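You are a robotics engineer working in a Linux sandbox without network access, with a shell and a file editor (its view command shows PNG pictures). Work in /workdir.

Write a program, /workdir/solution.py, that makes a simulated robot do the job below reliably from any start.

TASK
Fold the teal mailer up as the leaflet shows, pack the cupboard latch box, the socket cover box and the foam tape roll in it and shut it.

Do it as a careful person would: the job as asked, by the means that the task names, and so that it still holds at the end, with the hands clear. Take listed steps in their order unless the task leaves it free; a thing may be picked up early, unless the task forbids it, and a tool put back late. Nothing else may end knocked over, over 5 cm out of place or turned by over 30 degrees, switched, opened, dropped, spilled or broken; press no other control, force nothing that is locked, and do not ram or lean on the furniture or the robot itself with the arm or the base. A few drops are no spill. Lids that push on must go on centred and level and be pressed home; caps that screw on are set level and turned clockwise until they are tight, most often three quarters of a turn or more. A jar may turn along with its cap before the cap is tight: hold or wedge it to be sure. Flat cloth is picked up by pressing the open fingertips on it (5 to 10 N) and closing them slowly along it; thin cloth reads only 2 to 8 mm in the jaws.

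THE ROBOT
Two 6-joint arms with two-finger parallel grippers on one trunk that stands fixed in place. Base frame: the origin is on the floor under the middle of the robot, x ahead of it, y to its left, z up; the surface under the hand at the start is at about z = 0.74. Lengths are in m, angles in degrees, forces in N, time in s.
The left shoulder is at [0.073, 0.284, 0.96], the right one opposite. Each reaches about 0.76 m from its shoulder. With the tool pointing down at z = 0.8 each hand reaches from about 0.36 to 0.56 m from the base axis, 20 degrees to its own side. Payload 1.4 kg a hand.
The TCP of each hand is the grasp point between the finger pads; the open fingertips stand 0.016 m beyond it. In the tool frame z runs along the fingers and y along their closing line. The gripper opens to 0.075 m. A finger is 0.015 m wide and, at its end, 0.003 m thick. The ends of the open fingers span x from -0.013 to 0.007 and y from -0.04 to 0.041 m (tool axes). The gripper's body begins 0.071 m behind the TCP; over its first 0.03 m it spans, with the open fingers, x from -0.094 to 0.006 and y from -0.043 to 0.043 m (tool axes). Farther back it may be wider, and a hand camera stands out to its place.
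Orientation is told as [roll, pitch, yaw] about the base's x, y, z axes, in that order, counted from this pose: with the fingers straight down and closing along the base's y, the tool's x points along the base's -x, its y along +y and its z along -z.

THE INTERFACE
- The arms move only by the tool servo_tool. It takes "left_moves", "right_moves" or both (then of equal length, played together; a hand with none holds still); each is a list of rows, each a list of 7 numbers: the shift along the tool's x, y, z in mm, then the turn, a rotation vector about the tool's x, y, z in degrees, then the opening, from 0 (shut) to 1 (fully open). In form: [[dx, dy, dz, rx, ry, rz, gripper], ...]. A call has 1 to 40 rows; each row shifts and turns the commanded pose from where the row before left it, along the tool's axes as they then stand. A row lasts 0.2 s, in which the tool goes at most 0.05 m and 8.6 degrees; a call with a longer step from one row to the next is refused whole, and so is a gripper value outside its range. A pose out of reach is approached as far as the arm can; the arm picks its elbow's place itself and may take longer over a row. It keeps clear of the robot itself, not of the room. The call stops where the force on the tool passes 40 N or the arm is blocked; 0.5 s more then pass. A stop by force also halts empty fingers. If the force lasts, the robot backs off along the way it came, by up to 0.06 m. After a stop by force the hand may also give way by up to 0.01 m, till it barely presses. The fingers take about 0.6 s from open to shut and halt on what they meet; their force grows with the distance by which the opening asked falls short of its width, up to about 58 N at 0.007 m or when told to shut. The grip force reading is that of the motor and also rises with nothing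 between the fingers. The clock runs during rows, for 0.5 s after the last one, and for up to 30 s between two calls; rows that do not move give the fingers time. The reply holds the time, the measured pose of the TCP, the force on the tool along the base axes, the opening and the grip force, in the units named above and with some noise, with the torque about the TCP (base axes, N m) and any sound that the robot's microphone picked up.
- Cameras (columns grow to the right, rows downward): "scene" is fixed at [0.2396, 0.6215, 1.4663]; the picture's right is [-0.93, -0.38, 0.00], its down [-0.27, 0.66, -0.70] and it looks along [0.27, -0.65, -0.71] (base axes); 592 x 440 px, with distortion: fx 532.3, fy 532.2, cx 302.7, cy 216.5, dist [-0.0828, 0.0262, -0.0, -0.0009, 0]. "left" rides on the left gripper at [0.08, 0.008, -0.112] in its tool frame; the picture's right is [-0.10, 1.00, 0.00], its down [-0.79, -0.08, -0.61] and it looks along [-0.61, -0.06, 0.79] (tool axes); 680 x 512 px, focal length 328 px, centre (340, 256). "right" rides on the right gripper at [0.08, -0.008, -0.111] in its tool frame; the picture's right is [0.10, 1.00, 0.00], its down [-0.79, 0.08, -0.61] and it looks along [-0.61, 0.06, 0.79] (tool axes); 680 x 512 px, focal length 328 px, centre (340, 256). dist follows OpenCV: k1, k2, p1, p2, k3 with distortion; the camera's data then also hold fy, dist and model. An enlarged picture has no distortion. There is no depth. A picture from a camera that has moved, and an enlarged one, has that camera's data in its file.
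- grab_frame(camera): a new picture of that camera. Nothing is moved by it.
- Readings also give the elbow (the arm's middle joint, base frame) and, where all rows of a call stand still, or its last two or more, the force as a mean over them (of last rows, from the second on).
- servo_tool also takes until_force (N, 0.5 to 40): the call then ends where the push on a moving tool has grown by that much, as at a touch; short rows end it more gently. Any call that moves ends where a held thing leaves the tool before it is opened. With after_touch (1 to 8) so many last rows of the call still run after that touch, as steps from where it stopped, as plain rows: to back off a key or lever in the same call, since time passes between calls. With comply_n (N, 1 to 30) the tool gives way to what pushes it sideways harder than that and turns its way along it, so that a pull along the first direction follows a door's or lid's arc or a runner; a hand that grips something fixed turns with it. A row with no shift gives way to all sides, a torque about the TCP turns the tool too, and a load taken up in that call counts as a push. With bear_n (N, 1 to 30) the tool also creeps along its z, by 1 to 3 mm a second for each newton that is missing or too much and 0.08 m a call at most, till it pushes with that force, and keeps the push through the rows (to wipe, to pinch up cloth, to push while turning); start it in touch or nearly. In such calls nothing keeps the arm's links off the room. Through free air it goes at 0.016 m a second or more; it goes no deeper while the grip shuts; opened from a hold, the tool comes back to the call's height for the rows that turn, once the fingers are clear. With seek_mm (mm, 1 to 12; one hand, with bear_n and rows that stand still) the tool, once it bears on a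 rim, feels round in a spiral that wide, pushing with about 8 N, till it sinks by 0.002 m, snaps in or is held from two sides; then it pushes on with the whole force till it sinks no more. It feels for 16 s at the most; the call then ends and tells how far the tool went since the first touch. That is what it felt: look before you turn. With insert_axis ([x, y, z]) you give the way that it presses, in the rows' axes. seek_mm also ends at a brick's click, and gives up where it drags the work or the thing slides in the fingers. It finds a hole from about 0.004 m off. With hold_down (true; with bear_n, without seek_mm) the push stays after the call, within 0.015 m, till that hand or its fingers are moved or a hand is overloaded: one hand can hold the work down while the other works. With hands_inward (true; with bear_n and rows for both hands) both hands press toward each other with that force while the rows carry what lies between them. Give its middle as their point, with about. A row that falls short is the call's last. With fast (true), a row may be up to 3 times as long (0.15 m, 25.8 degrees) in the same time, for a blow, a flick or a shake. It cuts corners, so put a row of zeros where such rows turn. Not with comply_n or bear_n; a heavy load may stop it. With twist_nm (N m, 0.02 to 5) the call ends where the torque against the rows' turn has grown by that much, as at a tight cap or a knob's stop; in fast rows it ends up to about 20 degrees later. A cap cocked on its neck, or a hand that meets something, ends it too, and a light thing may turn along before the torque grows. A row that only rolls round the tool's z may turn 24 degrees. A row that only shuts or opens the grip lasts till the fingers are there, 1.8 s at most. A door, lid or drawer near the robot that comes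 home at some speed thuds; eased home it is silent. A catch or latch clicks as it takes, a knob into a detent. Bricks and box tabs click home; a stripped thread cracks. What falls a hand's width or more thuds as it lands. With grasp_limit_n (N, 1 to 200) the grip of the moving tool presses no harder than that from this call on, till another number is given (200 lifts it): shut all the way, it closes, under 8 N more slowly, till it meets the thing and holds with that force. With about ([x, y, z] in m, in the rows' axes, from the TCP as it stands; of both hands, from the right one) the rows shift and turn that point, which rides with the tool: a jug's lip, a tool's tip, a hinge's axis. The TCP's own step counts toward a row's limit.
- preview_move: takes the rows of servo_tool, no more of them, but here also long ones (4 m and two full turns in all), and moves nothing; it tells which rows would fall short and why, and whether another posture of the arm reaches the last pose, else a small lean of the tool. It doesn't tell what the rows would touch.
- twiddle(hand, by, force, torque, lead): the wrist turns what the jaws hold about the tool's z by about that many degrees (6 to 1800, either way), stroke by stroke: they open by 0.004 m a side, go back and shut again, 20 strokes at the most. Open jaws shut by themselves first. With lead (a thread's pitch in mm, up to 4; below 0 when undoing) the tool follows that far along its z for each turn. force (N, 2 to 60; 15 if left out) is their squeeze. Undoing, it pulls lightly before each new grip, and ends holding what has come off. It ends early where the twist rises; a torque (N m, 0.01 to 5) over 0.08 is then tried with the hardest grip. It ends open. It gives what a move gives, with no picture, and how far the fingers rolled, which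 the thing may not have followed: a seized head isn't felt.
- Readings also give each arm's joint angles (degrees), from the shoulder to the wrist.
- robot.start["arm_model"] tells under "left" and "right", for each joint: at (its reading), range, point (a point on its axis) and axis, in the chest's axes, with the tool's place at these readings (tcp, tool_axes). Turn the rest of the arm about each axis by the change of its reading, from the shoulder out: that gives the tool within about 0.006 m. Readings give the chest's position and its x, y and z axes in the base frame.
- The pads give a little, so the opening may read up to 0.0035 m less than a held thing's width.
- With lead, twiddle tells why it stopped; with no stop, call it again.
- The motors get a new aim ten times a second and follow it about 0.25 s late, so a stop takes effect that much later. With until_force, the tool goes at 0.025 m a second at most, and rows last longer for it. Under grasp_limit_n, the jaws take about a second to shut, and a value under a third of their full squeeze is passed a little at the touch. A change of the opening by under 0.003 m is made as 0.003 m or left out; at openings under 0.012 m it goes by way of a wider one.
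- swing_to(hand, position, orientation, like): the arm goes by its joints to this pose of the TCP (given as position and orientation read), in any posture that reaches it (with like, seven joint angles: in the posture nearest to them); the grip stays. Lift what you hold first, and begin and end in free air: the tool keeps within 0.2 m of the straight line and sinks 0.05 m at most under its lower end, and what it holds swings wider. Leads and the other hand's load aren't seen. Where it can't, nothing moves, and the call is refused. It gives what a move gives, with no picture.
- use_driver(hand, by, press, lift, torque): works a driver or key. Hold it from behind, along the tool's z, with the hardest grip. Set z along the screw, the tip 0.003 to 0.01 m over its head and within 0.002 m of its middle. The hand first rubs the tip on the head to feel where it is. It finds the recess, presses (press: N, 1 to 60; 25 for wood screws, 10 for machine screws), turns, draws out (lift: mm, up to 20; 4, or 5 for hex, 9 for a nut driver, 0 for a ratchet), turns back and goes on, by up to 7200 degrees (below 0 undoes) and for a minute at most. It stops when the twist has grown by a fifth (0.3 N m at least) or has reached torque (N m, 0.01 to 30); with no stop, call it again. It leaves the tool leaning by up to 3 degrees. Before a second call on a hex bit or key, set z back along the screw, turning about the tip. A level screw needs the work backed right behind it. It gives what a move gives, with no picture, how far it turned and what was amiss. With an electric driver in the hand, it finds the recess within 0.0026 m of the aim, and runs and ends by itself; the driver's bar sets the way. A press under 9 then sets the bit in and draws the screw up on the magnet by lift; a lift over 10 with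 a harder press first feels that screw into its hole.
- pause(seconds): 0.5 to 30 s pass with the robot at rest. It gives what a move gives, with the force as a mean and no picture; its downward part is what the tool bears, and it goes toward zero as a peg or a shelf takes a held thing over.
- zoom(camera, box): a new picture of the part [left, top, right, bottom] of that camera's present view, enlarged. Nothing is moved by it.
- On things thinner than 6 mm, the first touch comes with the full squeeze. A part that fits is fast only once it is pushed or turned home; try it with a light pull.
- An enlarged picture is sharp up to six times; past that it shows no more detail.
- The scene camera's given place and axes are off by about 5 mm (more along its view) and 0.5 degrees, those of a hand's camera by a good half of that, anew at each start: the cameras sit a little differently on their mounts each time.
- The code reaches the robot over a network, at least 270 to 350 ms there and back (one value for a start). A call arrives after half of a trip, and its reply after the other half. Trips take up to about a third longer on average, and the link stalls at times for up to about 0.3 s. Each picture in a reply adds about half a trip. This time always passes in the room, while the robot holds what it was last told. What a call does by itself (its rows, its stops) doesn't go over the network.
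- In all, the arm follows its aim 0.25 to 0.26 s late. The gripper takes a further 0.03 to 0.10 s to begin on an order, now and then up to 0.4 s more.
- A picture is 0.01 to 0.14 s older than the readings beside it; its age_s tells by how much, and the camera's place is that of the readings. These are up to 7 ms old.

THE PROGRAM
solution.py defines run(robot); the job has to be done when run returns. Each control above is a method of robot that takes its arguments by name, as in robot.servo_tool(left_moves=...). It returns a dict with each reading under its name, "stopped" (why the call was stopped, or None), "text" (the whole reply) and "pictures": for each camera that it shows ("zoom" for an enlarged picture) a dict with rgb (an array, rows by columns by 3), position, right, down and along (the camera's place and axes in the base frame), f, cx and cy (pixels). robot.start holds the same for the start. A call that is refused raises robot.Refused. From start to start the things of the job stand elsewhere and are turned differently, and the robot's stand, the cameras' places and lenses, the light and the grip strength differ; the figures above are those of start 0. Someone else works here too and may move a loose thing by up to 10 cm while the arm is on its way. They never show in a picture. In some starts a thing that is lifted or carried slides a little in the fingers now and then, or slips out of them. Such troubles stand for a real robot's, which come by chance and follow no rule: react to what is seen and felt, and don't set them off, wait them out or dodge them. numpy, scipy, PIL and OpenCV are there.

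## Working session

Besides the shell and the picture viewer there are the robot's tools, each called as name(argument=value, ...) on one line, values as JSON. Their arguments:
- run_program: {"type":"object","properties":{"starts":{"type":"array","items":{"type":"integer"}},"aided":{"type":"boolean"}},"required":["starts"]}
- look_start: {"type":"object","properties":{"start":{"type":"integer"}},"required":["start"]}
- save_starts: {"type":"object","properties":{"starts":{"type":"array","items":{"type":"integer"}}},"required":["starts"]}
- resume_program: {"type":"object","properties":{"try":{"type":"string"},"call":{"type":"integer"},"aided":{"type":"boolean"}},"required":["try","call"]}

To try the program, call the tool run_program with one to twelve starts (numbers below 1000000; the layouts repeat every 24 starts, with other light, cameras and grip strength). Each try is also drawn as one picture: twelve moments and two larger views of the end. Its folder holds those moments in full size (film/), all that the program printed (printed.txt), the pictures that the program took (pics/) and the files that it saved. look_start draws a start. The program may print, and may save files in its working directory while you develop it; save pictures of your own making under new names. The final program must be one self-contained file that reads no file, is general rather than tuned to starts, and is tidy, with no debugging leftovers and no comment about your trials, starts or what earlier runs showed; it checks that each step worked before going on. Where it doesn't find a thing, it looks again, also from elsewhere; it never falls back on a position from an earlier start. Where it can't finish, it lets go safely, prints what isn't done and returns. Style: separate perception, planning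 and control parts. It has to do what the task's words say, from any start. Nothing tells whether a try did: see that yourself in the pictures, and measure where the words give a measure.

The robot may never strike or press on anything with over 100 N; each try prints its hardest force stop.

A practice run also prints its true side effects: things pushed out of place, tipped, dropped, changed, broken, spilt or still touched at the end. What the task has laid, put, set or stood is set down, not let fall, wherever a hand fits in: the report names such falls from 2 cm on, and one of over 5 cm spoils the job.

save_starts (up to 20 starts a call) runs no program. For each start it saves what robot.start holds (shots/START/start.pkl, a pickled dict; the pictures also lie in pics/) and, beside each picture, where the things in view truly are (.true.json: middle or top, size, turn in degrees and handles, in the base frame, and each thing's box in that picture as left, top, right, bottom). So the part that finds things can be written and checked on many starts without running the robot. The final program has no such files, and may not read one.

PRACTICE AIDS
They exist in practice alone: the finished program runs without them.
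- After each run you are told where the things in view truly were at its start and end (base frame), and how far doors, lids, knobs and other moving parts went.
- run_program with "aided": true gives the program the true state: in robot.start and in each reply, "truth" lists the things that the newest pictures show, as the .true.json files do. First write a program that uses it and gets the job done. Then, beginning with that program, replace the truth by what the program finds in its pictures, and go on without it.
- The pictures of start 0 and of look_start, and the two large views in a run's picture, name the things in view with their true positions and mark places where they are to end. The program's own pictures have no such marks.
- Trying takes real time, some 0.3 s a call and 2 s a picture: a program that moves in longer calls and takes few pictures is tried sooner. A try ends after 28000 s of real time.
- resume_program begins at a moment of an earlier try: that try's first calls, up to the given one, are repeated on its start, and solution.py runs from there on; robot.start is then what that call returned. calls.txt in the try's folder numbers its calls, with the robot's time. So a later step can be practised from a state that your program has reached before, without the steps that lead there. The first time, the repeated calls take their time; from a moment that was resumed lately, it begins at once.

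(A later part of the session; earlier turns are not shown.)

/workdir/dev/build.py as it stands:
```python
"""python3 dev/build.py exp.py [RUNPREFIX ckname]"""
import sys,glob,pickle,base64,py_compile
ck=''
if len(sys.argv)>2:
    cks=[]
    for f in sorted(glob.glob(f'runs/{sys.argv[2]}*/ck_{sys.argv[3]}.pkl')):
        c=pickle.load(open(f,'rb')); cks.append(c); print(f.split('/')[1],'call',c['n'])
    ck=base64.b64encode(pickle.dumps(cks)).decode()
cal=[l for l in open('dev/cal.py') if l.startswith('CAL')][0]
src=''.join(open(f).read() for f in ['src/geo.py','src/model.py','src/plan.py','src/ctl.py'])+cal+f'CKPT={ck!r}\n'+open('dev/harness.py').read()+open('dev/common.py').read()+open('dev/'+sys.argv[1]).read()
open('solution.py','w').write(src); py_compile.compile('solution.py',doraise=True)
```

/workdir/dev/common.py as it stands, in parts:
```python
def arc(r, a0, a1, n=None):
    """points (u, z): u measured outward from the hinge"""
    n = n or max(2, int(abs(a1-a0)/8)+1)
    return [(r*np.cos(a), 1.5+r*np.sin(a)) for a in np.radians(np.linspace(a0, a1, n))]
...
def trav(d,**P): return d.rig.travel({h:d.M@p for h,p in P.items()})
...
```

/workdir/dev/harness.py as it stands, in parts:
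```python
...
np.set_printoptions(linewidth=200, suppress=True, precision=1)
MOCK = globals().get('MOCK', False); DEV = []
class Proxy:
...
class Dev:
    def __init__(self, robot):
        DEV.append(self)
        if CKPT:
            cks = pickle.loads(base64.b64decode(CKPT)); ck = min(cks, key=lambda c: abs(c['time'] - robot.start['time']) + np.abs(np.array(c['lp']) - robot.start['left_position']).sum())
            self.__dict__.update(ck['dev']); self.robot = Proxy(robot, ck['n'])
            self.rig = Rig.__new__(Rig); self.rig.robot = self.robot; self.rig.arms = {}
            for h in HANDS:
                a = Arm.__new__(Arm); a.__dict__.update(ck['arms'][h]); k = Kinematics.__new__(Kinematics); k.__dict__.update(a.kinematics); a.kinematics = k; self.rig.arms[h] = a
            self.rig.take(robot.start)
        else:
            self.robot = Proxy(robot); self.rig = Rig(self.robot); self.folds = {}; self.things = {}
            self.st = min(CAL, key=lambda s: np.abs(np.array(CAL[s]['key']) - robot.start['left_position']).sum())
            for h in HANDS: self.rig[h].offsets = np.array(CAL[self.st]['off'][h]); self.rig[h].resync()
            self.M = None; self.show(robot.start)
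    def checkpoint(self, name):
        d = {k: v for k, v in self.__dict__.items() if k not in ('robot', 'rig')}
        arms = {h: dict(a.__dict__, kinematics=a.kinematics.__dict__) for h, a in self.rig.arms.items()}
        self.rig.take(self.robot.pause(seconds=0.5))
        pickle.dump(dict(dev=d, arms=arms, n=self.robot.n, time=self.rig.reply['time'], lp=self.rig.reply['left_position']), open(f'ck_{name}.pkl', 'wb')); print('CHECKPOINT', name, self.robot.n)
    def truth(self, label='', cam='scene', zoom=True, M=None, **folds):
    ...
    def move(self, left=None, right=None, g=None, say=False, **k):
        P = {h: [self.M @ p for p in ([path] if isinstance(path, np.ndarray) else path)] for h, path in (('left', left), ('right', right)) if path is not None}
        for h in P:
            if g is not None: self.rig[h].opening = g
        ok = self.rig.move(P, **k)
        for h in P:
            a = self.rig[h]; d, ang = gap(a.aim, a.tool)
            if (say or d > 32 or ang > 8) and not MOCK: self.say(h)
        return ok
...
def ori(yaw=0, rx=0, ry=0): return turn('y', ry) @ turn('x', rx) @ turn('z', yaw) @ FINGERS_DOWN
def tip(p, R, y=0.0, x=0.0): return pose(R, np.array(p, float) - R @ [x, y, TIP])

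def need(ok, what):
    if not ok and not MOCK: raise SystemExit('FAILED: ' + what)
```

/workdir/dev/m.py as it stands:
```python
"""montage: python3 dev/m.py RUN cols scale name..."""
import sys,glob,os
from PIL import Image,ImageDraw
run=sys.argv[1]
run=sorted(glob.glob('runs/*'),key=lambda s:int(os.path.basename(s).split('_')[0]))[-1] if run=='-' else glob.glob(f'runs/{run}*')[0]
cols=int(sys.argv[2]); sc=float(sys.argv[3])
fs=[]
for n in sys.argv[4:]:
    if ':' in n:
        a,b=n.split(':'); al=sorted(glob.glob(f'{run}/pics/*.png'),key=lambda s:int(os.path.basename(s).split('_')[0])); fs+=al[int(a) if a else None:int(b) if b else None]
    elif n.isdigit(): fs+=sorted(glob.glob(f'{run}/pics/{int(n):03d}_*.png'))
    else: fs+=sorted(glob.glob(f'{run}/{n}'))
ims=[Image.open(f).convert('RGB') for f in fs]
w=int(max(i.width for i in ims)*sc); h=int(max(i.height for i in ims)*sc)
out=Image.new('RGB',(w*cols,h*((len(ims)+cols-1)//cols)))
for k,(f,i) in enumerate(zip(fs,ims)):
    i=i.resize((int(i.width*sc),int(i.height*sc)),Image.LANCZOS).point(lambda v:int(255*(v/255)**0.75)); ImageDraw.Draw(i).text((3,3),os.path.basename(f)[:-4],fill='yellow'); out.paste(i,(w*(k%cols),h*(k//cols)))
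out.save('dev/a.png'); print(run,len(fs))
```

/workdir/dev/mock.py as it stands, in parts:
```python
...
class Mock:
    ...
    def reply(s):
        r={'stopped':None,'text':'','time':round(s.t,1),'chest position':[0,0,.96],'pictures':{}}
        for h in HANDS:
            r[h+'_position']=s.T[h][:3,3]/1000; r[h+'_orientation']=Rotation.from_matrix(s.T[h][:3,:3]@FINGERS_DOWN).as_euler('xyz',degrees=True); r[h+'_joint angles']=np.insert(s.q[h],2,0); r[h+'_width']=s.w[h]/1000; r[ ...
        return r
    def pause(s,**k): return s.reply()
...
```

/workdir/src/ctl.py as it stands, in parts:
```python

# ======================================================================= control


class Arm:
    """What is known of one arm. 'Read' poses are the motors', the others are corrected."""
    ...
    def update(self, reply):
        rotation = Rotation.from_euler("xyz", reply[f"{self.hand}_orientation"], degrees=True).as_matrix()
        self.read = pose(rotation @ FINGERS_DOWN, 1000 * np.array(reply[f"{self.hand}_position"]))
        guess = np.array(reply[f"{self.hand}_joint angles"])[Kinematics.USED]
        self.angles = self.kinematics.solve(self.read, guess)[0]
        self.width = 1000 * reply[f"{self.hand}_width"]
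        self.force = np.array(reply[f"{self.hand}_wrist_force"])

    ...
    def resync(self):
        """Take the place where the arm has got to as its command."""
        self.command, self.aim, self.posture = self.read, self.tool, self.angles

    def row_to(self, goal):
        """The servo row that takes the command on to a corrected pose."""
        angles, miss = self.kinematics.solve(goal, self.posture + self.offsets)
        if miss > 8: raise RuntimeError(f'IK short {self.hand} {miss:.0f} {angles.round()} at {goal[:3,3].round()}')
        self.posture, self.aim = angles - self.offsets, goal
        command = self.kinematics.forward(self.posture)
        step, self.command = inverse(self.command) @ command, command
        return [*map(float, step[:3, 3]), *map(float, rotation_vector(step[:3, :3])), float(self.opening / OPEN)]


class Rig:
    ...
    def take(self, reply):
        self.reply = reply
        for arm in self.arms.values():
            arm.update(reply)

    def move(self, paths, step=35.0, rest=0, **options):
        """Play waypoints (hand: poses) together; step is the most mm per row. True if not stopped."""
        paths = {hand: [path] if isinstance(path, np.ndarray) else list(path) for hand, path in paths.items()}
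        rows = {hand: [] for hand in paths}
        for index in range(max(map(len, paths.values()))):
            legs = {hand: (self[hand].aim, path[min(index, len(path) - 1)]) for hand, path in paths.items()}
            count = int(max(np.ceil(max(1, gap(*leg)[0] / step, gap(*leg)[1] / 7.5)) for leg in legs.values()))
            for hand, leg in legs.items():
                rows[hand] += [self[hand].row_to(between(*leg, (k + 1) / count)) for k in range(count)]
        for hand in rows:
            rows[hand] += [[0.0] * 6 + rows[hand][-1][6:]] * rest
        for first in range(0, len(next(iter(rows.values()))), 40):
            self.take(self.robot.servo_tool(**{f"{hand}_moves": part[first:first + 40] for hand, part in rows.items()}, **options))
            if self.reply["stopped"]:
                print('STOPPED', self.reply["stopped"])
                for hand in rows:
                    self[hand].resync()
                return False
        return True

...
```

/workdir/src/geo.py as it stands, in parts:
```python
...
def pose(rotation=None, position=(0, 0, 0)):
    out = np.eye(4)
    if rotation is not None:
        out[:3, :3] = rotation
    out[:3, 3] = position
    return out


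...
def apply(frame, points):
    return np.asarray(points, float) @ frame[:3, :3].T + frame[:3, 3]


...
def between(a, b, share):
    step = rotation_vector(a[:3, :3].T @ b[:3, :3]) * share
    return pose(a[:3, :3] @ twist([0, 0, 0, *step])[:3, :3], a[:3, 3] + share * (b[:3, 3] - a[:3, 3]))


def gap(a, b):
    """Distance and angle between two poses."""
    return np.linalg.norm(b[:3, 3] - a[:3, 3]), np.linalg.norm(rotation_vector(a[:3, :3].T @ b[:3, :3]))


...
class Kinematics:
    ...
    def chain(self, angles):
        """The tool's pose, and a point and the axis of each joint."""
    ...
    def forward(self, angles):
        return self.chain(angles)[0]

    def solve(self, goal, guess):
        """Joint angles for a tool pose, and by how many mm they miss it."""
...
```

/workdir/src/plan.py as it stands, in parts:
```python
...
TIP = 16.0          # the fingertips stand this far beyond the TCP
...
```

```bash
cd /workdir; ls runs/020_start10 runs/020_start10/pics runs/020_start10/film; tail -30 runs/020_start10/printed.txt; cat dev/mock.py; cat dev/pnp.py dev/calfit.py
```

```text
runs/020_start10:
calls.txt
ck_placed.pkl
film
film.png
pics
printed.txt
solution.py

runs/020_start10/film:
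00_0s.png
01_7s.png
02_22s.png
03_31s.png
04_46s.png
05_54s.png
06_69s.png
07_74s.png
08_86s.png
09_91s.png
10_104s.png
11_109s.png

runs/020_start10/pics:
000_left.json
000_left.png
000_right.json
000_right.png
000_scene.json
000_scene.png
008_zoom.json
008_zoom.png
016_zoom.json
016_zoom.png
024_zoom.json
024_zoom.png
031_zoom.json
031_zoom.png
038_zoom.json
038_zoom.png
045_zoom.json
045_zoom.png
058_zoom.json
058_zoom.png
060_zoom.json
060_zoom.png
  [] [379. -50.] 4.0  
    t=14.7 r aim [-146.  -65.   -1.] d [2.3 8.3 0.9] ang 1.2 F [0.5 3.8 0.1] w 0.0
right expect [ 403. -168.] 44
  [push] [ 405. -135.] 28.5  
    t=31.2 l aim [-75. 212.  -1.] d [ 3.6 -0.8  1.1] ang 0.6 F [0.2 0.2 0.3] w 0.0
left expect [ 381. -168.] 51
  [push] [ 386. -175.] 49.6  
    t=46.4 r aim [-37. -66.  -1.] d [-1.8 -2.6  2.4] ang 0.5 F [ 2.6 -2.7 -1.3] w 0.0
right expect [421. -92.] 55
  [push] [ 428. -107.] 58.4  
    t=60.1 r aim [-74. 178.  -1.] d [12.9  1.6  1.4] ang 2.2 F [4.4 0.3 1. ] w 0.0
right expect [ 418. -156.] 82
  [push] [ 424. -157.] 79.7  
    t=74.3 r aim [-37. -66.  -1.] d [-1.2 -1.6  1.8] ang 0.6 F [-0.3 -2.  -0.3] w 0.0
right expect [413. -68.] 85
  [push] [430. -75.] 91.1  
    t=84.2 r aim [-69. -40.  -1.] d [-4.1 -1.9  1.1] ang 1.2 F [-1.4  3.7  0.8] w 0.0
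right expect [409. -14.] 91
  [push] [417. -17.] 93.3  
CHECKPOINT placed 35
    t=97.9 l aim [ 20.  20. -22.] d [ -9.4 -10.4  24.7] ang 3.2 F [4.  4.2 9.1] w 0.0
    t=103.8 r aim [-96.  20.  -0.] d [-26.8  -3.4   4.9] ang 4.3 F [-9.6  0.2  6.4] w 22.5
    t=105.8 r aim [-96.  20.  33.] d [-3.5  1.5 -5.3] ang 1.4 F [-0.9  5.6 -1.9] w 22.0
  [lifted] [424. -26.] 93.5  
  [released] [424. -26.] 93.5  
FAILED: lift
"""offline check: python3 dev/mock.py [RUNPREFIX ckname] ; runs solution.py with a kinematic robot"""
import sys,pickle,json,os,glob,numpy as np,cv2
G={'MOCK':True}; exec(open('solution.py').read(),G); globals().update({k:v for k,v in G.items() if not k.startswith('__')})
def hand_points(w):
    P=[]
    for s in(1,-1):
        for z in (16,11,4,-5,-15,-27,-39,-51,-63):
            d=16-z
            for x in np.linspace(6,-7-d*1.05,max(2,int(d/10)+2)):
                P+=[[x,s*w/2,z],[x,s*(w/2+3+d*.38),z]]
    P+=[[x,y,z] for x in np.linspace(-94,6,8) for y in np.linspace(-45,45,7) for z in(-71,-101)]
    P+=[[-44+33*np.cos(a),33*np.sin(a),z] for a in np.linspace(0,6.28,10) for z in(-120,-145,-170)]
    P+=[[x,y,z] for x in(65,100) for y in(-24,24) for z in(-100,-140)]+[[x,0,-115] for x in(10,30,50)]
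    return np.array(P,float)
def skel(k,q):
    T,p,a=k.chain(q); return np.vstack([np.linspace(p[2],p[3],10),np.linspace(p[3],p[5],5)])
def panel_dist(P,folds):
    out={}
    for n,F in panel_frames(folds).items():
        Q=apply(inverse(F),P); poly=np.array(PANELS[n][3],np.float32)
        near=np.where(np.abs(Q[:,2]-1.5)<25)[0]
        if len(near):
            e=np.array([max(0,-cv2.pointPolygonTest(poly,(float(x),float(y)),True)) for x,y in Q[near,:2]]); out[n]=np.hypot(e,np.maximum(0,np.abs(Q[near,2]-1.5)-1.5)).min()
    return out
class Mock:
    class Refused(Exception): pass
    def __init__(s,st,ck):
        s.start=pickle.load(open(f'shots/{st}/start.pkl','rb')); t=json.load(open(f'shots/{st}/pics/000_scene.true.json')); s.start['truth']=t if isinstance(t,list) else t['things']
        s.K={h:Kinematics(s.start,h) for h in HANDS}; A={h:Arm(s.start,h) for h in HANDS}; s.T={h:A[h].read for h in HANDS}; s.q={h:A[h].angles for h in HANDS}; s.w={h:75 for h in HANDS}; s.t=0; s.shots=[]
        if ck:
            for h in HANDS: a=ck['arms'][h]; s.T[h]=a['command']; s.q[h]=a['posture']; s.w[h]=a['opening']
            s.t=ck['time']; s.start=s.reply()
    def reply(s):
        r={'stopped':None,'text':'','time':round(s.t,1),'chest position':[0,0,.96],'pictures':{}}
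        for h in HANDS:
            r[h+'_position']=s.T[h][:3,3]/1000; r[h+'_orientation']=Rotation.from_matrix(s.T[h][:3,:3]@FINGERS_DOWN).as_euler('xyz',degrees=True); r[h+'_joint angles']=np.insert(s.q[h],2,0); r[h+'_width']=s.w[h]/1000; r[h+'_wrist_force']=[0,0,0]
        return r
    def pause(s,**k): return s.reply()
    zoom=grab_frame=pause
    def servo_tool(s,left_moves=None,right_moves=None,**k):
        R={h:m for h,m in(('left',left_moves),('right',right_moves)) if m}; n=len(next(iter(R.values()))); d=G['DEV'][0]; st={}
        def low(k,v): st[k]=min(st.get(k,1e9),v)
        for i in range(n):
            for h,m in R.items():
                if np.linalg.norm(m[i][:3])>50 or np.linalg.norm(m[i][3:6])>8.6: print('   !!! ROW TOO LONG',h,i)
                s.T[h]=s.T[h]@twist(m[i]); s.q[h],_=s.K[h].solve(s.T[h],s.q[h]); s.w[h]=m[i][6]*75
            Q={h:s.q[h]+d.rig[h].offsets for h in HANDS}; P={h:apply(s.K[h].forward(Q[h]),hand_points(s.w[h])) for h in HANDS}
            low('arms',np.linalg.norm(skel(s.K['left'],Q['left'])[:,None]-skel(s.K['right'],Q['right']),axis=2).min()); low('hands',np.linalg.norm(P['left'][:,None]-P['right'],axis=2).min())
            for h in R:
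                m=np.minimum(s.q[h]-s.K[h].limits[:,0],s.K[h].limits[:,1]-s.q[h]); low(f'{h[0]}J{m.argmin()+1}',m.min()); low(h[0]+'elbow',s.q[h][2]); low(h[0]+'xmin',P[h][P[h][:,2]>820][:,0].min() if (P[h][:,2]>820).any() else 999)
                low(h[0]+'bodyz',P[h][np.abs(hand_points(s.w[h])[:,2]-16)>30][:,2].min()-740)
        lim={'arms':170,'hands':25,'elbow':25,'xmin':185,'bodyz':8}
        bad={k:round(v) for k,v in st.items() if v<lim.get(k,lim.get(k[1:],6))}
        s.t+=n*.2+.8
        if bad: print(f'   ?? t={s.t:.0f}',bad)
        return s.reply()
    def snap(s,d,label):
        P={h:apply(inverse(d.M)@s.K[h].forward(s.q[h]+d.rig[h].offsets),hand_points(s.w[h])) for h in HANDS}
        print('  snap',label,{h[0]:{abbr(n):round(v) for n,v in panel_dist(P[h],d.folds).items() if v<12} for h in HANDS}); s.shots.append((label,dict(d.folds),P))
ck=None; st=10
if len(sys.argv)>2:
    f=sorted(glob.glob(f'runs/{sys.argv[1]}*/ck_{sys.argv[2]}.pkl'))[0]; ck=pickle.load(open(f,'rb')); st=ck['dev']['st']
elif len(sys.argv)>1: st=int(sys.argv[1])
m=Mock(st,ck); G['SNAP']=m.snap; os.chdir('/tmp'); G['run'](m); os.chdir('/workdir')
tiles=[]
for label,folds,P in m.shots[-8:]:
    im=np.full((230,900,3),255,np.uint8)
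    for k,(u,v) in enumerate((([1,0,0],[0,0,-1]),([0,-1,0],[0,0,-1]),([0,-1,0],[-1,0,0]))):
        f=lambda Q:np.int32(np.c_[Q@u,Q@v]*.7+[150+300*k,210 if k<2 else 125])
        for n,F in panel_frames(folds).items(): cv2.polylines(im,[f(apply(F,np.c_[PANELS[n][3],np.full(len(PANELS[n][3]),1.5)]))],True,(120,120,0),1)
        for h,c in(('left',(0,0,220)),('right',(220,0,0))):
            for p in f(P[h]): cv2.circle(im,tuple(map(int,p)),1,c,-1)
    cv2.putText(im,label,(3,14),0,.5,(0,0,0)); tiles.append(im)
if tiles:
    tiles+=[tiles[0]*0]*(len(tiles)%2); cv2.imwrite('dev/a.png',np.vstack([np.hstack(tiles[i:i+2]) for i in range(0,len(tiles),2)]))
exec(open('dev/lib0.py').read()); exec(open('dev/model0.py').read())
from scipy.ndimage import map_coordinates
ES=edge_samples()
EP=np.array([[*p,3.0] for n,p,d in ES])/1000; EN=np.array([[*d,0] for n,p,d in ES],float)
def campose(c):
    U,_,V=np.linalg.svd(np.array([c['right'],c['down'],c['along']]).T); return pose(U@V,c['position'])
def project(c,C,P):
    Q=ap(inv(C),P); z=np.maximum(Q[:,2],1e-3)
    return np.stack([c['f']*Q[:,0]/z+c['cx'],c['f']*Q[:,1]/z+c['cy']],-1),Q[:,2]
def teal(rgb):
    f=cv2.GaussianBlur(rgb.astype(np.float32),(0,0),0.7)
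    return ((f[...,1]+f[...,2])/2-f[...,0])/(f[...,1]*.5+f[...,2]*.5+f[...,0]+25)
def delta(x): return pose(cv2.Rodrigues(np.array(x[3:6]))[0],x[:3])
def fit(c,C,mask):
    rgb=c['rgb']; t=teal(rgb); f=cv2.GaussianBlur(rgb.astype(np.float32),(0,0),0.7); D=np.clip((f[...,1]+f[...,2])/2-f[...,0],0,None)
    H,W=t.shape
    # coarse
    Q=4; lab=np.where(t>0.15,1.,np.where(t<-0.08,-1.,-0.3))*(~mask); lab=cv2.resize(lab,None,fx=1/Q,fy=1/Q,interpolation=cv2.INTER_AREA)
    u,v=np.meshgrid((np.arange(W//Q)+.5)*Q,(np.arange(H//Q)+.5)*Q); rays=np.stack([(u-c['cx'])/c['f'],(v-c['cy'])/c['f'],1+0*u],-1)
    best=[]
    for rx in range(-8,9,2):
      for ry in range(-8,9,2):
        C2=C@pose(p=[0,0,.1])@delta([0,0,0,np.radians(rx),np.radians(ry),0])@pose(p=[0,0,-.1]) if 0 else C@delta([0,0,0,np.radians(rx),np.radians(ry),0])
        d=rays@C2[:3,:3].T; s=np.where(d[...,2]<-1e-3,(0.003-C2[2,3])/np.minimum(d[...,2],-1e-3),10)
        X=(C2[:2,3]+d[...,:2]*s[...,None])*1000
        m=cv2.remap(FLAT,(X[...,0]+300).astype(np.float32),(X[...,1]+300).astype(np.float32),cv2.INTER_LINEAR)
        best.append(((m*lab).sum(),C2))
    C=max(best,key=lambda b:b[0])[1]
    for R in (24,24,16,16,10,10,6,6,4,3,3,3):
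        uv,z=project(c,C,EP); uv2,_=project(c,C,EP+np.cross(EN,[0,0,1])*1e-3); uv3,_=project(c,C,EP+EN*1e-3)
        tt=uv2-uv; n=np.stack([tt[:,1],-tt[:,0]],-1); n/=np.linalg.norm(n,axis=1)[:,None]+1e-9; n*=np.sign(((uv3-uv)*n).sum(1))[:,None]
        ok=(z>0.03)&(uv[:,0]>3)&(uv[:,0]<W-4)&(uv[:,1]>3)&(uv[:,1]<H-4)
        idx=np.where(ok)[0]; s=np.arange(-R-2,R+2.1,0.5)
        S=uv[idx,None]+n[idx,None]*s[None,:,None]-0.5
        g=lambda im: cv2.remap(im.astype(np.float32),S[...,0].astype(np.float32),S[...,1].astype(np.float32),cv2.INTER_LINEAR,borderMode=cv2.BORDER_REPLICATE)
        d=g(D); tl=g(t); mk=g(mask)
        sl=(d[:,2:-4]-d[:,4:-2]); ins=d[:,:-6]
        sc=sl/(ins+8)*(tl[:,:-6]>0.15)*(mk[:,3:-3]<.1); ss=s[3:-3]
        sc=sc*(sl>=np.roll(sl,1,1))*(sl>=np.roll(sl,-1,1))*(sc>0.12)*(1-0.6*np.abs(ss)/(R+1))
        sc[:,0]=0; sc[:,-1]=0
        k=sc.argmax(1); good=sc.max(1)>0; i=np.arange(len(k))[good]; k=k[good]
        a,b_,c_=sl[i,k-1],sl[i,k],sl[i,k+1]; off=ss[k]+0.5*0.5*(a-c_)/np.minimum(a-2*b_+c_,-1e-6)
        idx=idx[good]; tgt=uv[idx]+n[idx]*off[:,None]
        for it in range(4):
            res=lambda C:((project(c,C,EP[idx])[0]-tgt)*n[idx]).sum(1)
            r=res(C); J=np.stack([(res(C@delta(np.eye(6)[j]*1e-5))-r)/1e-5 for j in range(6)],1)
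            w=1/(1+(r/(R/4))**2)
            Hs=J.T@(J*w[:,None]); C=C@delta(np.linalg.solve(Hs+np.diag([1e4]*3+[1e2]*3),-J.T@(w*r)))
    return C,r,idx,n[idx],Hs
FLAT=np.zeros((600,620),np.float32)
for n,v in PANELS.items(): cv2.fillPoly(FLAT,[np.int32(np.array(v[3])+300)],1)
if __name__=='__main__':
    out={}; RES={}
    for st in (10,21,23):
        start,M,log=pickle.load(open(f'runs/011_start{st}/calib.pkl','rb')); out[st]=(start,M,[])
        for h in HANDS:
            L=[l for l in log if l[0]==h]
            tt=np.array([np.abs(teal(l[2]['rgb'])) for l in L]); mask=cv2.dilate(cv2.morphologyEx((np.median(tt,0)<0.06).astype(np.uint8),cv2.MORPH_OPEN,np.ones((3,3))),np.ones((9,9)))>0
            mask[:200]=False
            for _,r,c,cmd in L:
                C0=inv(M)@campose(c); C,res,idx,n,Hs=fit(c,C0,mask)
                T0=inv(M)@read_pose(r,h); T=C@inv(C0)@T0
                out[st][2].append((h,r,C0,C,Hs,cmd,(np.abs(res)<1).sum()))
                if st==10: print(st,h,len(res),round(np.median(np.abs(res)),2),'dtip',np.round((ap(T,[0,0,.016])-ap(T0,[0,0,.016]))*1000,1),'rot',np.round(rotvec(T[:3,:3]@T0[:3,:3].T),1))
                uv,_=project(c,C,EP[idx]); uv3,_=project(c,C,EP[idx]+EN[idx]*1e-3); k=((uv3-uv)*n).sum(1)
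                for i,e,kk in zip(idx,res,k):
                    if kk>0.8 and abs(e)<2.5: RES.setdefault(i,[]).append(-e/kk)
    pickle.dump((out,RES),open('dev/calib_fit.pkl','wb'))
exec(open('dev/lib0.py').read()); exec(open('dev/model0.py').read())
from scipy.optimize import least_squares
np.set_printoptions(linewidth=200,suppress=True,precision=2)
out,RES=pickle.load(open('dev/calib_fit.pkl','rb'))
ES=edge_samples(); G={}
for i,v in RES.items():
    n,p,d=ES[i]; key=(n.rstrip('LR'),round(d[0],2),round(d[1]*np.sign(p[1]),2)); G.setdefault(key,[]).extend(v)
print({k:(round(np.median(v),2),len(v)) for k,v in sorted(G.items()) if len(v)>40}.__repr__().replace('np.float64',''))
def delta(x): return pose(cv2.Rodrigues(np.array(x[3:6]))[0],x[:3])
def grav(k,q):
    T,p,a=k.chain(q)
    ms=[(1.2,(p[1]+p[2])/2,2),(1.0,(p[2]+p[3])/2,3),(0.45,p[3]*.3+p[4]*.7,4),(0.4,p[5],5),(0.7,p[5]+T[:3,2]*0.04,6)]
    return np.array([sum(np.cross(c-p[j],[0,0,-9.81*m])@a[j] for m,c,n in ms if j<n) for j in range(6)])
for mode in ('off','off+flex','off+flex+lash','off+flex+lash+geo'):
  for st,(start,M,L) in out.items():
    K={h:Kin(start['arm_model'][h],np.array(start['chest position'])) for h in HANDS}
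    D=[]
    for h,r,C0,C,Hs,cmd,n in L:
        q=joints(r,h); T=read_pose(r,h); q,_=K[h].ik(T,q)
        D.append((HANDS.index(h),q,inv(T)@M@C0,C,grav(K[h],q),K[h]))
    def f(x,full=False):
        Mx=M@delta([x[0],x[1],0,0,0,x[2]]); R=[]
        for i,q,mount,C,g,k in D:
            y=x[3+30*i:33+30*i]; dq=y[:6].copy()
            if 'flex' in mode: dq+=y[12:18]*g
            if 'lash' in mode: dq+=y[18:24]*np.tanh(g/0.08)
            B=delta(y[24:30]) if 'geo' in mode else np.eye(4)
            T=B@k.fk(q+dq); Cm=T@mount@delta(y[6:12])
            Tt=Mx@C@inv(mount@delta(y[6:12]))
            R.append(np.r_[(ap(Tt,[0,0,.016])-ap(T,[0,0,.016]))*1000,rotvec(Tt[:3,:3]@T[:3,:3].T)*4])
        if full: return np.array(R)
        pri=np.r_[x[:2]/0.0005,x[2]/0.004]
        for i in(0,1):
            y=x[3+30*i:33+30*i]; pri=np.r_[pri,y[:6]/3,y[6:9]/.003,y[9:12]/.005,y[12:18]/1,y[18:24]/1,y[24:27]/.003,y[27:30]/0.01]
        return np.r_[np.ravel(R),pri*.5]
    s=least_squares(f,np.zeros(63),loss='soft_l1',x_scale='jac',max_nfev=15); R=f(s.x,True)
    print(mode,st,'rms',np.sqrt((R**2).mean(0))/[1,1,1,4,4,4],'med',np.median(np.abs(R),0)/[1,1,1,4,4,4])
    if mode!='off':
      for i in(0,1):
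        y=s.x[3+30*i:33+30*i]; print('    off',y[:6],'mount',y[6:9]*1000,np.degrees(y[9:12]),'flex',y[12:18],'lash',y[18:24], *(('geo',y[24:27]*1000,np.degrees(y[27:30])) if 'geo' in mode else ()))
```

View /workdir/start0/pics/000_scene.png

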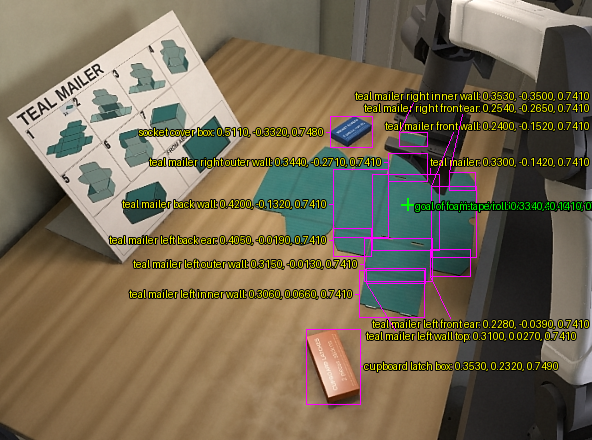

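```bash
cd /workdir; python3 dev/m.py 020 2 1 58 60 'film/09*' 'film/10*'; cat runs/020_start10/calls.txt | tail -14 | cut -c1-200; cat dev/e2.py; cat dev/cal.py | cut -c1-600
```

```text
runs/020_start10 4
32 85.7 s servo_tool
33 86.1 s zoom
34 90.8 s servo_tool
35 92.2 s pause
36 94.9 s servo_tool
37 96.2 s servo_tool
38 97.9 s servo_tool
39 99.9 s servo_tool
40 101.2 s servo_tool
41 103.8 s servo_tool
42 105.8 s servo_tool
43 106.1 s zoom
44 108.0 s servo_tool
45 108.4 s zoom
def run(robot):
    d=Dev(robot); rig=d.rig; d.M=on_table(0,0,0)
    rig.move({'left':pose(ori(),[330,330,950]),'right':pose(ori(),[330,-250,950])})
    a=rig['left']
    for name,R,g,z,dirn in (('pitch28 fwd',ori(0,-5,-28),0,-2,(1,0)),('pitch28 back',ori(0,-5,-28),0,-2,(-1,0)),('vert fwd',ori(),0,-5,(1,0)),('rx35 side',ori(0,-35,0),22,-6,(0,-1)),('rx20 side',ori(0,-20,0),22,-6,(0,-1))):
        p=np.array([360,290,0.])-40*np.array([*dirn,0]); a.opening=g; y=g/2
        d.move(left=[tip(p+[0,0,50],R,y),tip(p+[0,0,12],R,y)]); d.move(left=tip(p+[0,0,z],R,y),step=6); print(name); out=[]
        for k in range(1,7):
            ok=d.move(left=tip(p+[12*k*dirn[0],12*k*dirn[1],z],R,y),step=6)
            e=apply(a.tool,[0,y,TIP])-apply(a.aim,[0,y,TIP]); out.append(f"({e[:2]@dirn:.0f},{e[2]:.0f}|{a.force[:2]@dirn:.0f},{a.force[2]:.0f})")
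            if not ok: break
        print('  ',*out)
        d.move(left=shifted(inverse(d.M)@a.aim,[0,0,50]))
CAL={10: {'key': [0.2724, 0.0312, 0.9521], 'off': {'left': [0.364, 0.288, 0.279, -0.076, 2.049, 1.532], 'right': [0.732, -0.268, 0.41, -0.829, 1.418, -2.927]}, 'mount': {'left': [-0.00167, 0.00034, -0.00464, 0.0016, 0.00066, 0.00072], 'right': [-0.00256, 0.00255, -0.00253, 0.00236, -0.00412, -0.00319]}, 'M': [[0.997043, -0.076844, 0.0, 0.37727], [0.076844, 0.997043, 0.0, -0.050172], [0.0, 0.0, 1.0, 0.74], [0.0, 0.0, 0.0, 1.0]]}, 21: {'key': [0.3233, 0.0909, 0.9519], 'off': {'left': [-2.391, 1.014, -0.152, 2.925, 1.556, 1.65], 'right': [3.094, -0.451, 0.592, -3.902, 0.787, -5.273]}, 'mount': {'
MODEL={'left': {'at': [40.93, 10.62, 0.0, 86.92, 82.28, 89.28, 40.73], 'range': [[-148.0, 173.0], [-88.0, 118.0], [0.0, 0.0], [2.0, 175.0], [-88.0, 88.0], [2.0, 178.0], [-118.0, 118.0]], 'point': [[0.06, 0.3, -0.0409], [0.0751, 0.2869, 0.0], [0.0751, 0.2869, 0.0], [0.1119, 0.255, 0.2595], [0.3013, 0.0907, 0.2868], [0.3313, 0.0647, 0.2129], [0.3013, 0.0902, 0.1775]], 'axis': [[0.0, 0.0, -1.0], [0.6551, 0.7556, 0.0], [0.0, 0.0, 0.0], [0.6551, 0.7556, 0.0], [0.6551, 0.7556, 0.0], [0.7556, -0.6551, 0.003], [0.0059, 0.0114, 0.9999]], 'slides': [False, False, False, False, False, False, False], 'tcp
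```

View /workdir/dev/a.png

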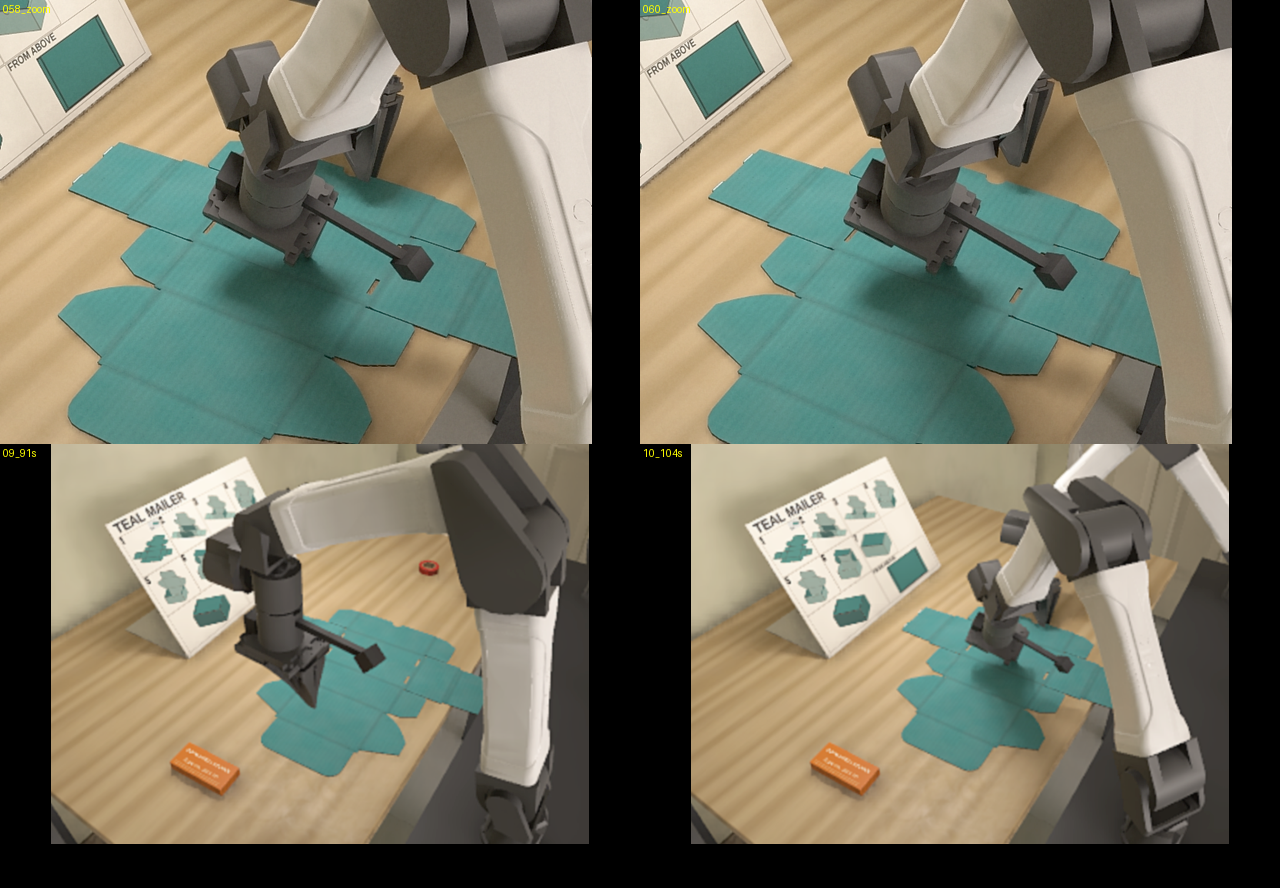

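```bash
cd /workdir; python3 - <<'E'
import re
s=open('src/ctl.py').read()
s=s.replace('''    def row_to(self, goal):
        """The servo row that takes the command on to a corrected pose."""
        angles, miss = self.kinematics.solve(goal, self.posture + self.offsets)
        if miss > 8: raise RuntimeError(f'IK short {self.hand} {miss:.0f} {angles.round()} at {goal[:3,3].round()}')
        self.posture, self.aim = angles - self.offsets, goal
        command = self.kinematics.forward(self.posture)
''','''    def row_to(self, goal, push):
        """The servo row that takes the tool to a corrected pose, with its tips pushing with a force."""
        angles, miss = self.kinematics.solve(goal, self.posture + self.offsets)
        if miss > 8: raise RuntimeError(f'IK short {self.hand} {miss:.0f} {angles.round()} at {goal[:3,3].round()}')
        self.posture, self.aim, self.push = angles - self.offsets, goal, push
        _, points, axes = self.kinematics.chain(angles)
        torques = np.cross(axes, apply(goal, (0, 0, TIP)) - points) @ push / 1000
        self.sent = self.posture + np.degrees(torques / STIFFNESS)
        command = self.kinematics.forward(self.sent)
''')
s=s.replace("self.command, self.aim, self.posture = self.read, self.tool, self.angles","self.command, self.aim, self.posture, self.push = self.read, self.tool, self.angles, np.zeros(3)")
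s=s.replace('''    def move(self, paths, step=35.0, rest=0, **options):''','''    def move(self, paths, step=35.0, rest=0, push=None, **options):''')
s=s.replace('''            count = int(max(np.ceil(max(1, gap(*leg)[0] / step, gap(*leg)[1] / 7.5)) for leg in legs.values()))
            for hand, leg in legs.items():
                rows[hand] += [self[hand].row_to(between(*leg, (k + 1) / count)) for k in range(count)]
''','''            count = int(max(np.ceil(max(1, gap(*leg)[0] / step, gap(*leg)[1] / 7.5, np.linalg.norm(push - self[hand].push) / 2))
                            for hand, leg in legs.items()))
            for hand, leg in legs.items():
                before = self[hand].push
                rows[hand] += [self[hand].row_to(between(*leg, share), before + share * (push - before))
                               for share in np.linspace(0, 1, count + 1)[1:]]
''')
s=s.replace("        rows = {hand: [] for hand in paths}\n","        rows, push = {hand: [] for hand in paths}, np.zeros(3) if push is None else np.array(push, float)\n")
s=s.replace("# ======================================================================= control\n","# ======================================================================= control\n\nSTIFFNESS = np.array([80, 80, 80, 10, 10, 10.0])  # of the joints, N m per radian\n")
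open('src/ctl.py','w').write(s)
s=open('dev/harness.py').read()
s=s.replace("a = Arm.__new__(Arm); a.__dict__.update(ck['arms'][h]);","a = Arm.__new__(Arm); a.push = np.zeros(3); a.__dict__.update(ck['arms'][h]);")
s=s.replace("        ok = self.rig.move(P, **k)\n","        if k.get('push') is not None: k['push'] = self.M[:3, :3] @ k['push']\n        ok = self.rig.move(P, **k)\n        if not MOCK:\n            LOG.extend((h, self.rig[h].sent, self.rig[h].angles, self.rig[h].force, self.rig.reply[h + '_torque'], self.rig[h].kinematics.chain(self.rig[h].angles)) for h in P if ok); pickle.dump(LOG, open('log.pkl', 'wb'))\n")
s=s.replace("DEV = []","DEV = []; LOG = []")
open('dev/harness.py','w').write(s)
E
cat > dev/e1.py <<'E'
def run(robot):
    d=Dev(robot); rig=d.rig
    H=ori(-90,-15,25)
    trav(d,left=tip([20,20,80],H))
    d.move(left=[tip([20,20,15],H)],g=0)
    d.move(left=tip([20,20,1],H),step=5,say=True)
    d.move(left=tip([20,20,1],H),push=[0,0,-12],say=True); d.truth('held')
    g=22; R=ori(-90,0,-25); F=lambda x,z,R=R: tip([x,25,z],R,y=-g/2); rig['right'].opening=g
    trav(d,right=F(-143,60)); d.move(right=[F(-143,15)],g=g,say=True)
    d.move(right=[F(-141,-4)],step=6,say=True)
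    d.move(right=[F(-126,-4)],step=6,say=True)
    d.move(right=[F(-104,-4)],step=6,say=True)
    d.move(right=F(-104,28),step=8,say=True); d.truth('lifted',front=25)
    d.move(right=F(-135,28),step=10); d.truth('released'); need(d.folds['front']>8,'lift')
    R2=ori(-90,0,-55)
    d.move(right=[F(-135,6,R2),F(-112,6,R2)],step=10,say=True); d.truth('under')
    a0=5
    for a in (40,60,80,95,105):
        d.move(right=[F(-54-u,z,R2) for u,z in arc(58,a0,a)],step=10,say=True); d.truth(f'arc {a}',front=a); a0=a
    d.move(right=F(-110,60,R2),step=10); d.truth('off')
    rig.take(d.robot.pause(seconds=20)); d.truth('later')
    d.checkpoint('front')
E
python3 dev/build.py e1.py 020 placed && python3 dev/mock.py 020 placed
```

```text
020_start10 call 35
   ?? t=99 {'lbodyz': -18}
  snap held {'l': {'base': 1, 'back': 0}, 'r': {}}
  snap lifted {'l': {'base': 1, 'back': 0}, 'r': {'front': 0}}
  snap released {'l': {'base': 1, 'back': 0}, 'r': {'front': 5}}
  snap under {'l': {'base': 1, 'back': 0}, 'r': {'front': 0}}
  snap arc 40 {'l': {'base': 1, 'back': 0}, 'r': {'front': 0}}
  snap arc 60 {'l': {'base': 1, 'back': 0}, 'r': {'front': 0}}
  snap arc 80 {'l': {'base': 1, 'back': 0}, 'r': {'front': 0}}
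  snap arc 95 {'l': {'base': 1, 'back': 0}, 'r': {'front': 0}}
  snap arc 105 {'l': {'base': 1, 'back': 0}, 'r': {'front': 0}}
  snap off {'l': {'base': 1, 'back': 0}, 'r': {}}
  snap later {'l': {'base': 1, 'back': 0}, 'r': {}}
CHECKPOINT front 55
```

resume_program(try="020_start10", call=35, aided=true)

```text
start 10: the program crashed; ended at 113 s after 14 calls; force stops 0; side effects: kit mailer is still touched; picture: runs/021_start10/film.png
truly, at the start (base frame, m): teal mailer middle [0.379, -0.05, 0.741], turned -86.0 degrees; cupboard latch box middle [0.507, 0.376, 0.749], turned -176.0 degrees; teal mailer inside top [0.382, -0.049, 0.743], turned -86.0 degrees; socket cover box middle [0.301, -0.363, 0.748], turned 26.0 degrees; foam tape roll middle [0.462, -0.394, 0.748], turned 134.0 degrees; teal mailer left front ear middle [0.281, 0.057, 0.741], turned to -0.0 degrees (shut 90.0, open 0.0); teal mailer right inner wall middle [0.394, -0.258, 0.741], turned to 0.0 degrees (shut 90.0, open 0.0); teal mailer right wall top middle [0.391, -0.219, 0.741], turned to 0.0 degrees (shut 90.0, open 0.0); teal mailer front wall middle [0.289, -0.056, 0.741], turned to -0.0 degrees (shut 90.0, open 0.0); teal mailer right outer wall middle [0.388, -0.179, 0.741], turned to -0.0 degrees (shut 90.0, open 0.0); teal mailer left outer wall middle [0.369, 0.08, 0.741], turned to -0.0 degrees (shut 90.0, open 0.0); teal mailer right front ear middle [0.298, -0.17, 0.741], turned to -0.0 degrees (shut 90.0, open 0.0); teal mailer left wall top middle [0.366, 0.12, 0.741], turned to 0.0 degrees (shut 90.0, open 0.0); teal mailer left inner wall middle [0.363, 0.159, 0.741], turned to 0.0 degrees (shut 90.0, open 0.0); teal mailer right back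 ear middle [0.476, -0.157, 0.741], turned to 0.0 degrees (shut 90.0, open 0.0); teal mailer left back ear middle [0.459, 0.071, 0.741], turned to 0.0 degrees (shut 90.0, open 0.0)
truly, at the end (base frame, m): teal mailer middle [0.417, -0.017, 0.741], turned 3.0 degrees; cupboard latch box middle [0.507, 0.376, 0.749], turned -176.0 degrees; teal mailer inside top [0.417, -0.013, 0.743], turned 3.0 degrees; foam tape roll middle [0.462, -0.395, 0.748], turned 133.0 degrees; teal mailer front wall middle [0.422, -0.107, 0.742], turned to 0.5 degrees (shut 90.0, open 0.0); teal mailer back wall middle [0.412, 0.073, 0.741], turned to 0.0 degrees (shut 90.0, open 0.0); teal mailer left front ear middle [0.308, -0.113, 0.742], turned to 0.0 degrees (shut 90.0, open 0.0); teal mailer left back ear middle [0.298, 0.065, 0.742], turned to 0.0 degrees (shut 90.0, open 0.0); teal mailer left outer wall middle [0.287, -0.025, 0.741], turned to 0.0 degrees (shut 90.0, open 0.0); teal mailer right back ear middle [0.525, 0.078, 0.742], turned to 0.0 degrees (shut 90.0, open 0.0); teal mailer right front ear middle [0.536, -0.099, 0.742], turned to 0.0 degrees (shut 90.0, open 0.0); teal mailer right outer wall middle [0.547, -0.01, 0.741], turned to 0.0 degrees (shut 90.0, open 0.0); teal mailer lid middle [0.406, 0.162, 0.742], turned to -0.0 degrees (shut 90.0, open 0.0); teal mailer left wall top middle [0.247, -0.027, 0.742], turned to -0.0 degrees (shut 90.0, open 0.0); teal mailer left lid wing middle [0.297, 0.155, 0.742], turned to 0.0 degrees (shut 90.0, open 0.0); teal mailer right wall top middle [0.586, -0.007, 0.742], turned to 0.0 degrees (shut 90.0, open 0.0)
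truly, parts that move: teal mailer left front ear turns from 90 (shut) to 0 (open) degrees: -0 at the start, -0 to -0 on the way, 0 at the end; teal mailer right inner wall turns from 90 (shut) to 0 (open) degrees: 0 at the start, 0 to 0 on the way, 0 at the end; teal mailer right wall top turns from 90 (shut) to 0 (open) degrees: 0 at the start, 0 to 0 on the way, 0 at the end; teal mailer front wall turns from 90 (shut) to 0 (open) degrees: -0 at the start, -0 to 0.5 on the way, 0.5 at the end; teal mailer right outer wall turns from 90 (shut) to 0 (open) degrees: -0 at the start, -0 to -0 on the way, 0 at the end; teal mailer left outer wall turns from 90 (shut) to 0 (open) degrees: -0 at the start, -0 to 0.1 on the way, 0 at the end; teal mailer right front ear turns from 90 (shut) to 0 (open) degrees: -0 at the start, -0 to -0 on the way, 0 at the end; teal mailer left wall top turns from 90 (shut) to 0 (open) degrees: 0 at the start, 0 to 0 on the way, -0 at the end
    t=97.7 l aim [20. 20.  1.] d [ 0.2 -2.7  3.1] ang 0.2 F [0.6 0.3 2.6] w 0.0
    t=99.8 l aim [20. 20.  1.] d [ 2.3 -1.5  0.1] ang 0.7 F [-0.4 -1.  12.8] w 0.0
  [held] [417. -17.] 93.3  
    t=103.5 r aim [-133.   25.   20.] d [-0.8 -1.5  1.9] ang 0.4 F [-0.4 -1.   3.5] w 22.0
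    t=105.2 r aim [-131.   25.    1.] d [-0.8 -1.2  4.5] ang 0.5 F [-1.5  6.6  4.9] w 22.0
    t=106.7 r aim [-116.   25.    1.] d [-3.4 -0.7  4.9] ang 1.1 F [-0.5  1.2  2.4] w 22.0
    t=108.4 r aim [-94.  25.   1.] d [-20.4  -1.9   4.5] ang 3.3 F [-7.   2.4  5.5] w 22.2
    t=110.0 r aim [-94.  25.  33.] d [-5.   0.  -4.7] ang 1.2 F [-1.   1.2 -1.9] w 22.0
  [lifted] [417. -17.] 93.3  
  [released] [417. -17.] 93.3  
FAILED: lift
```

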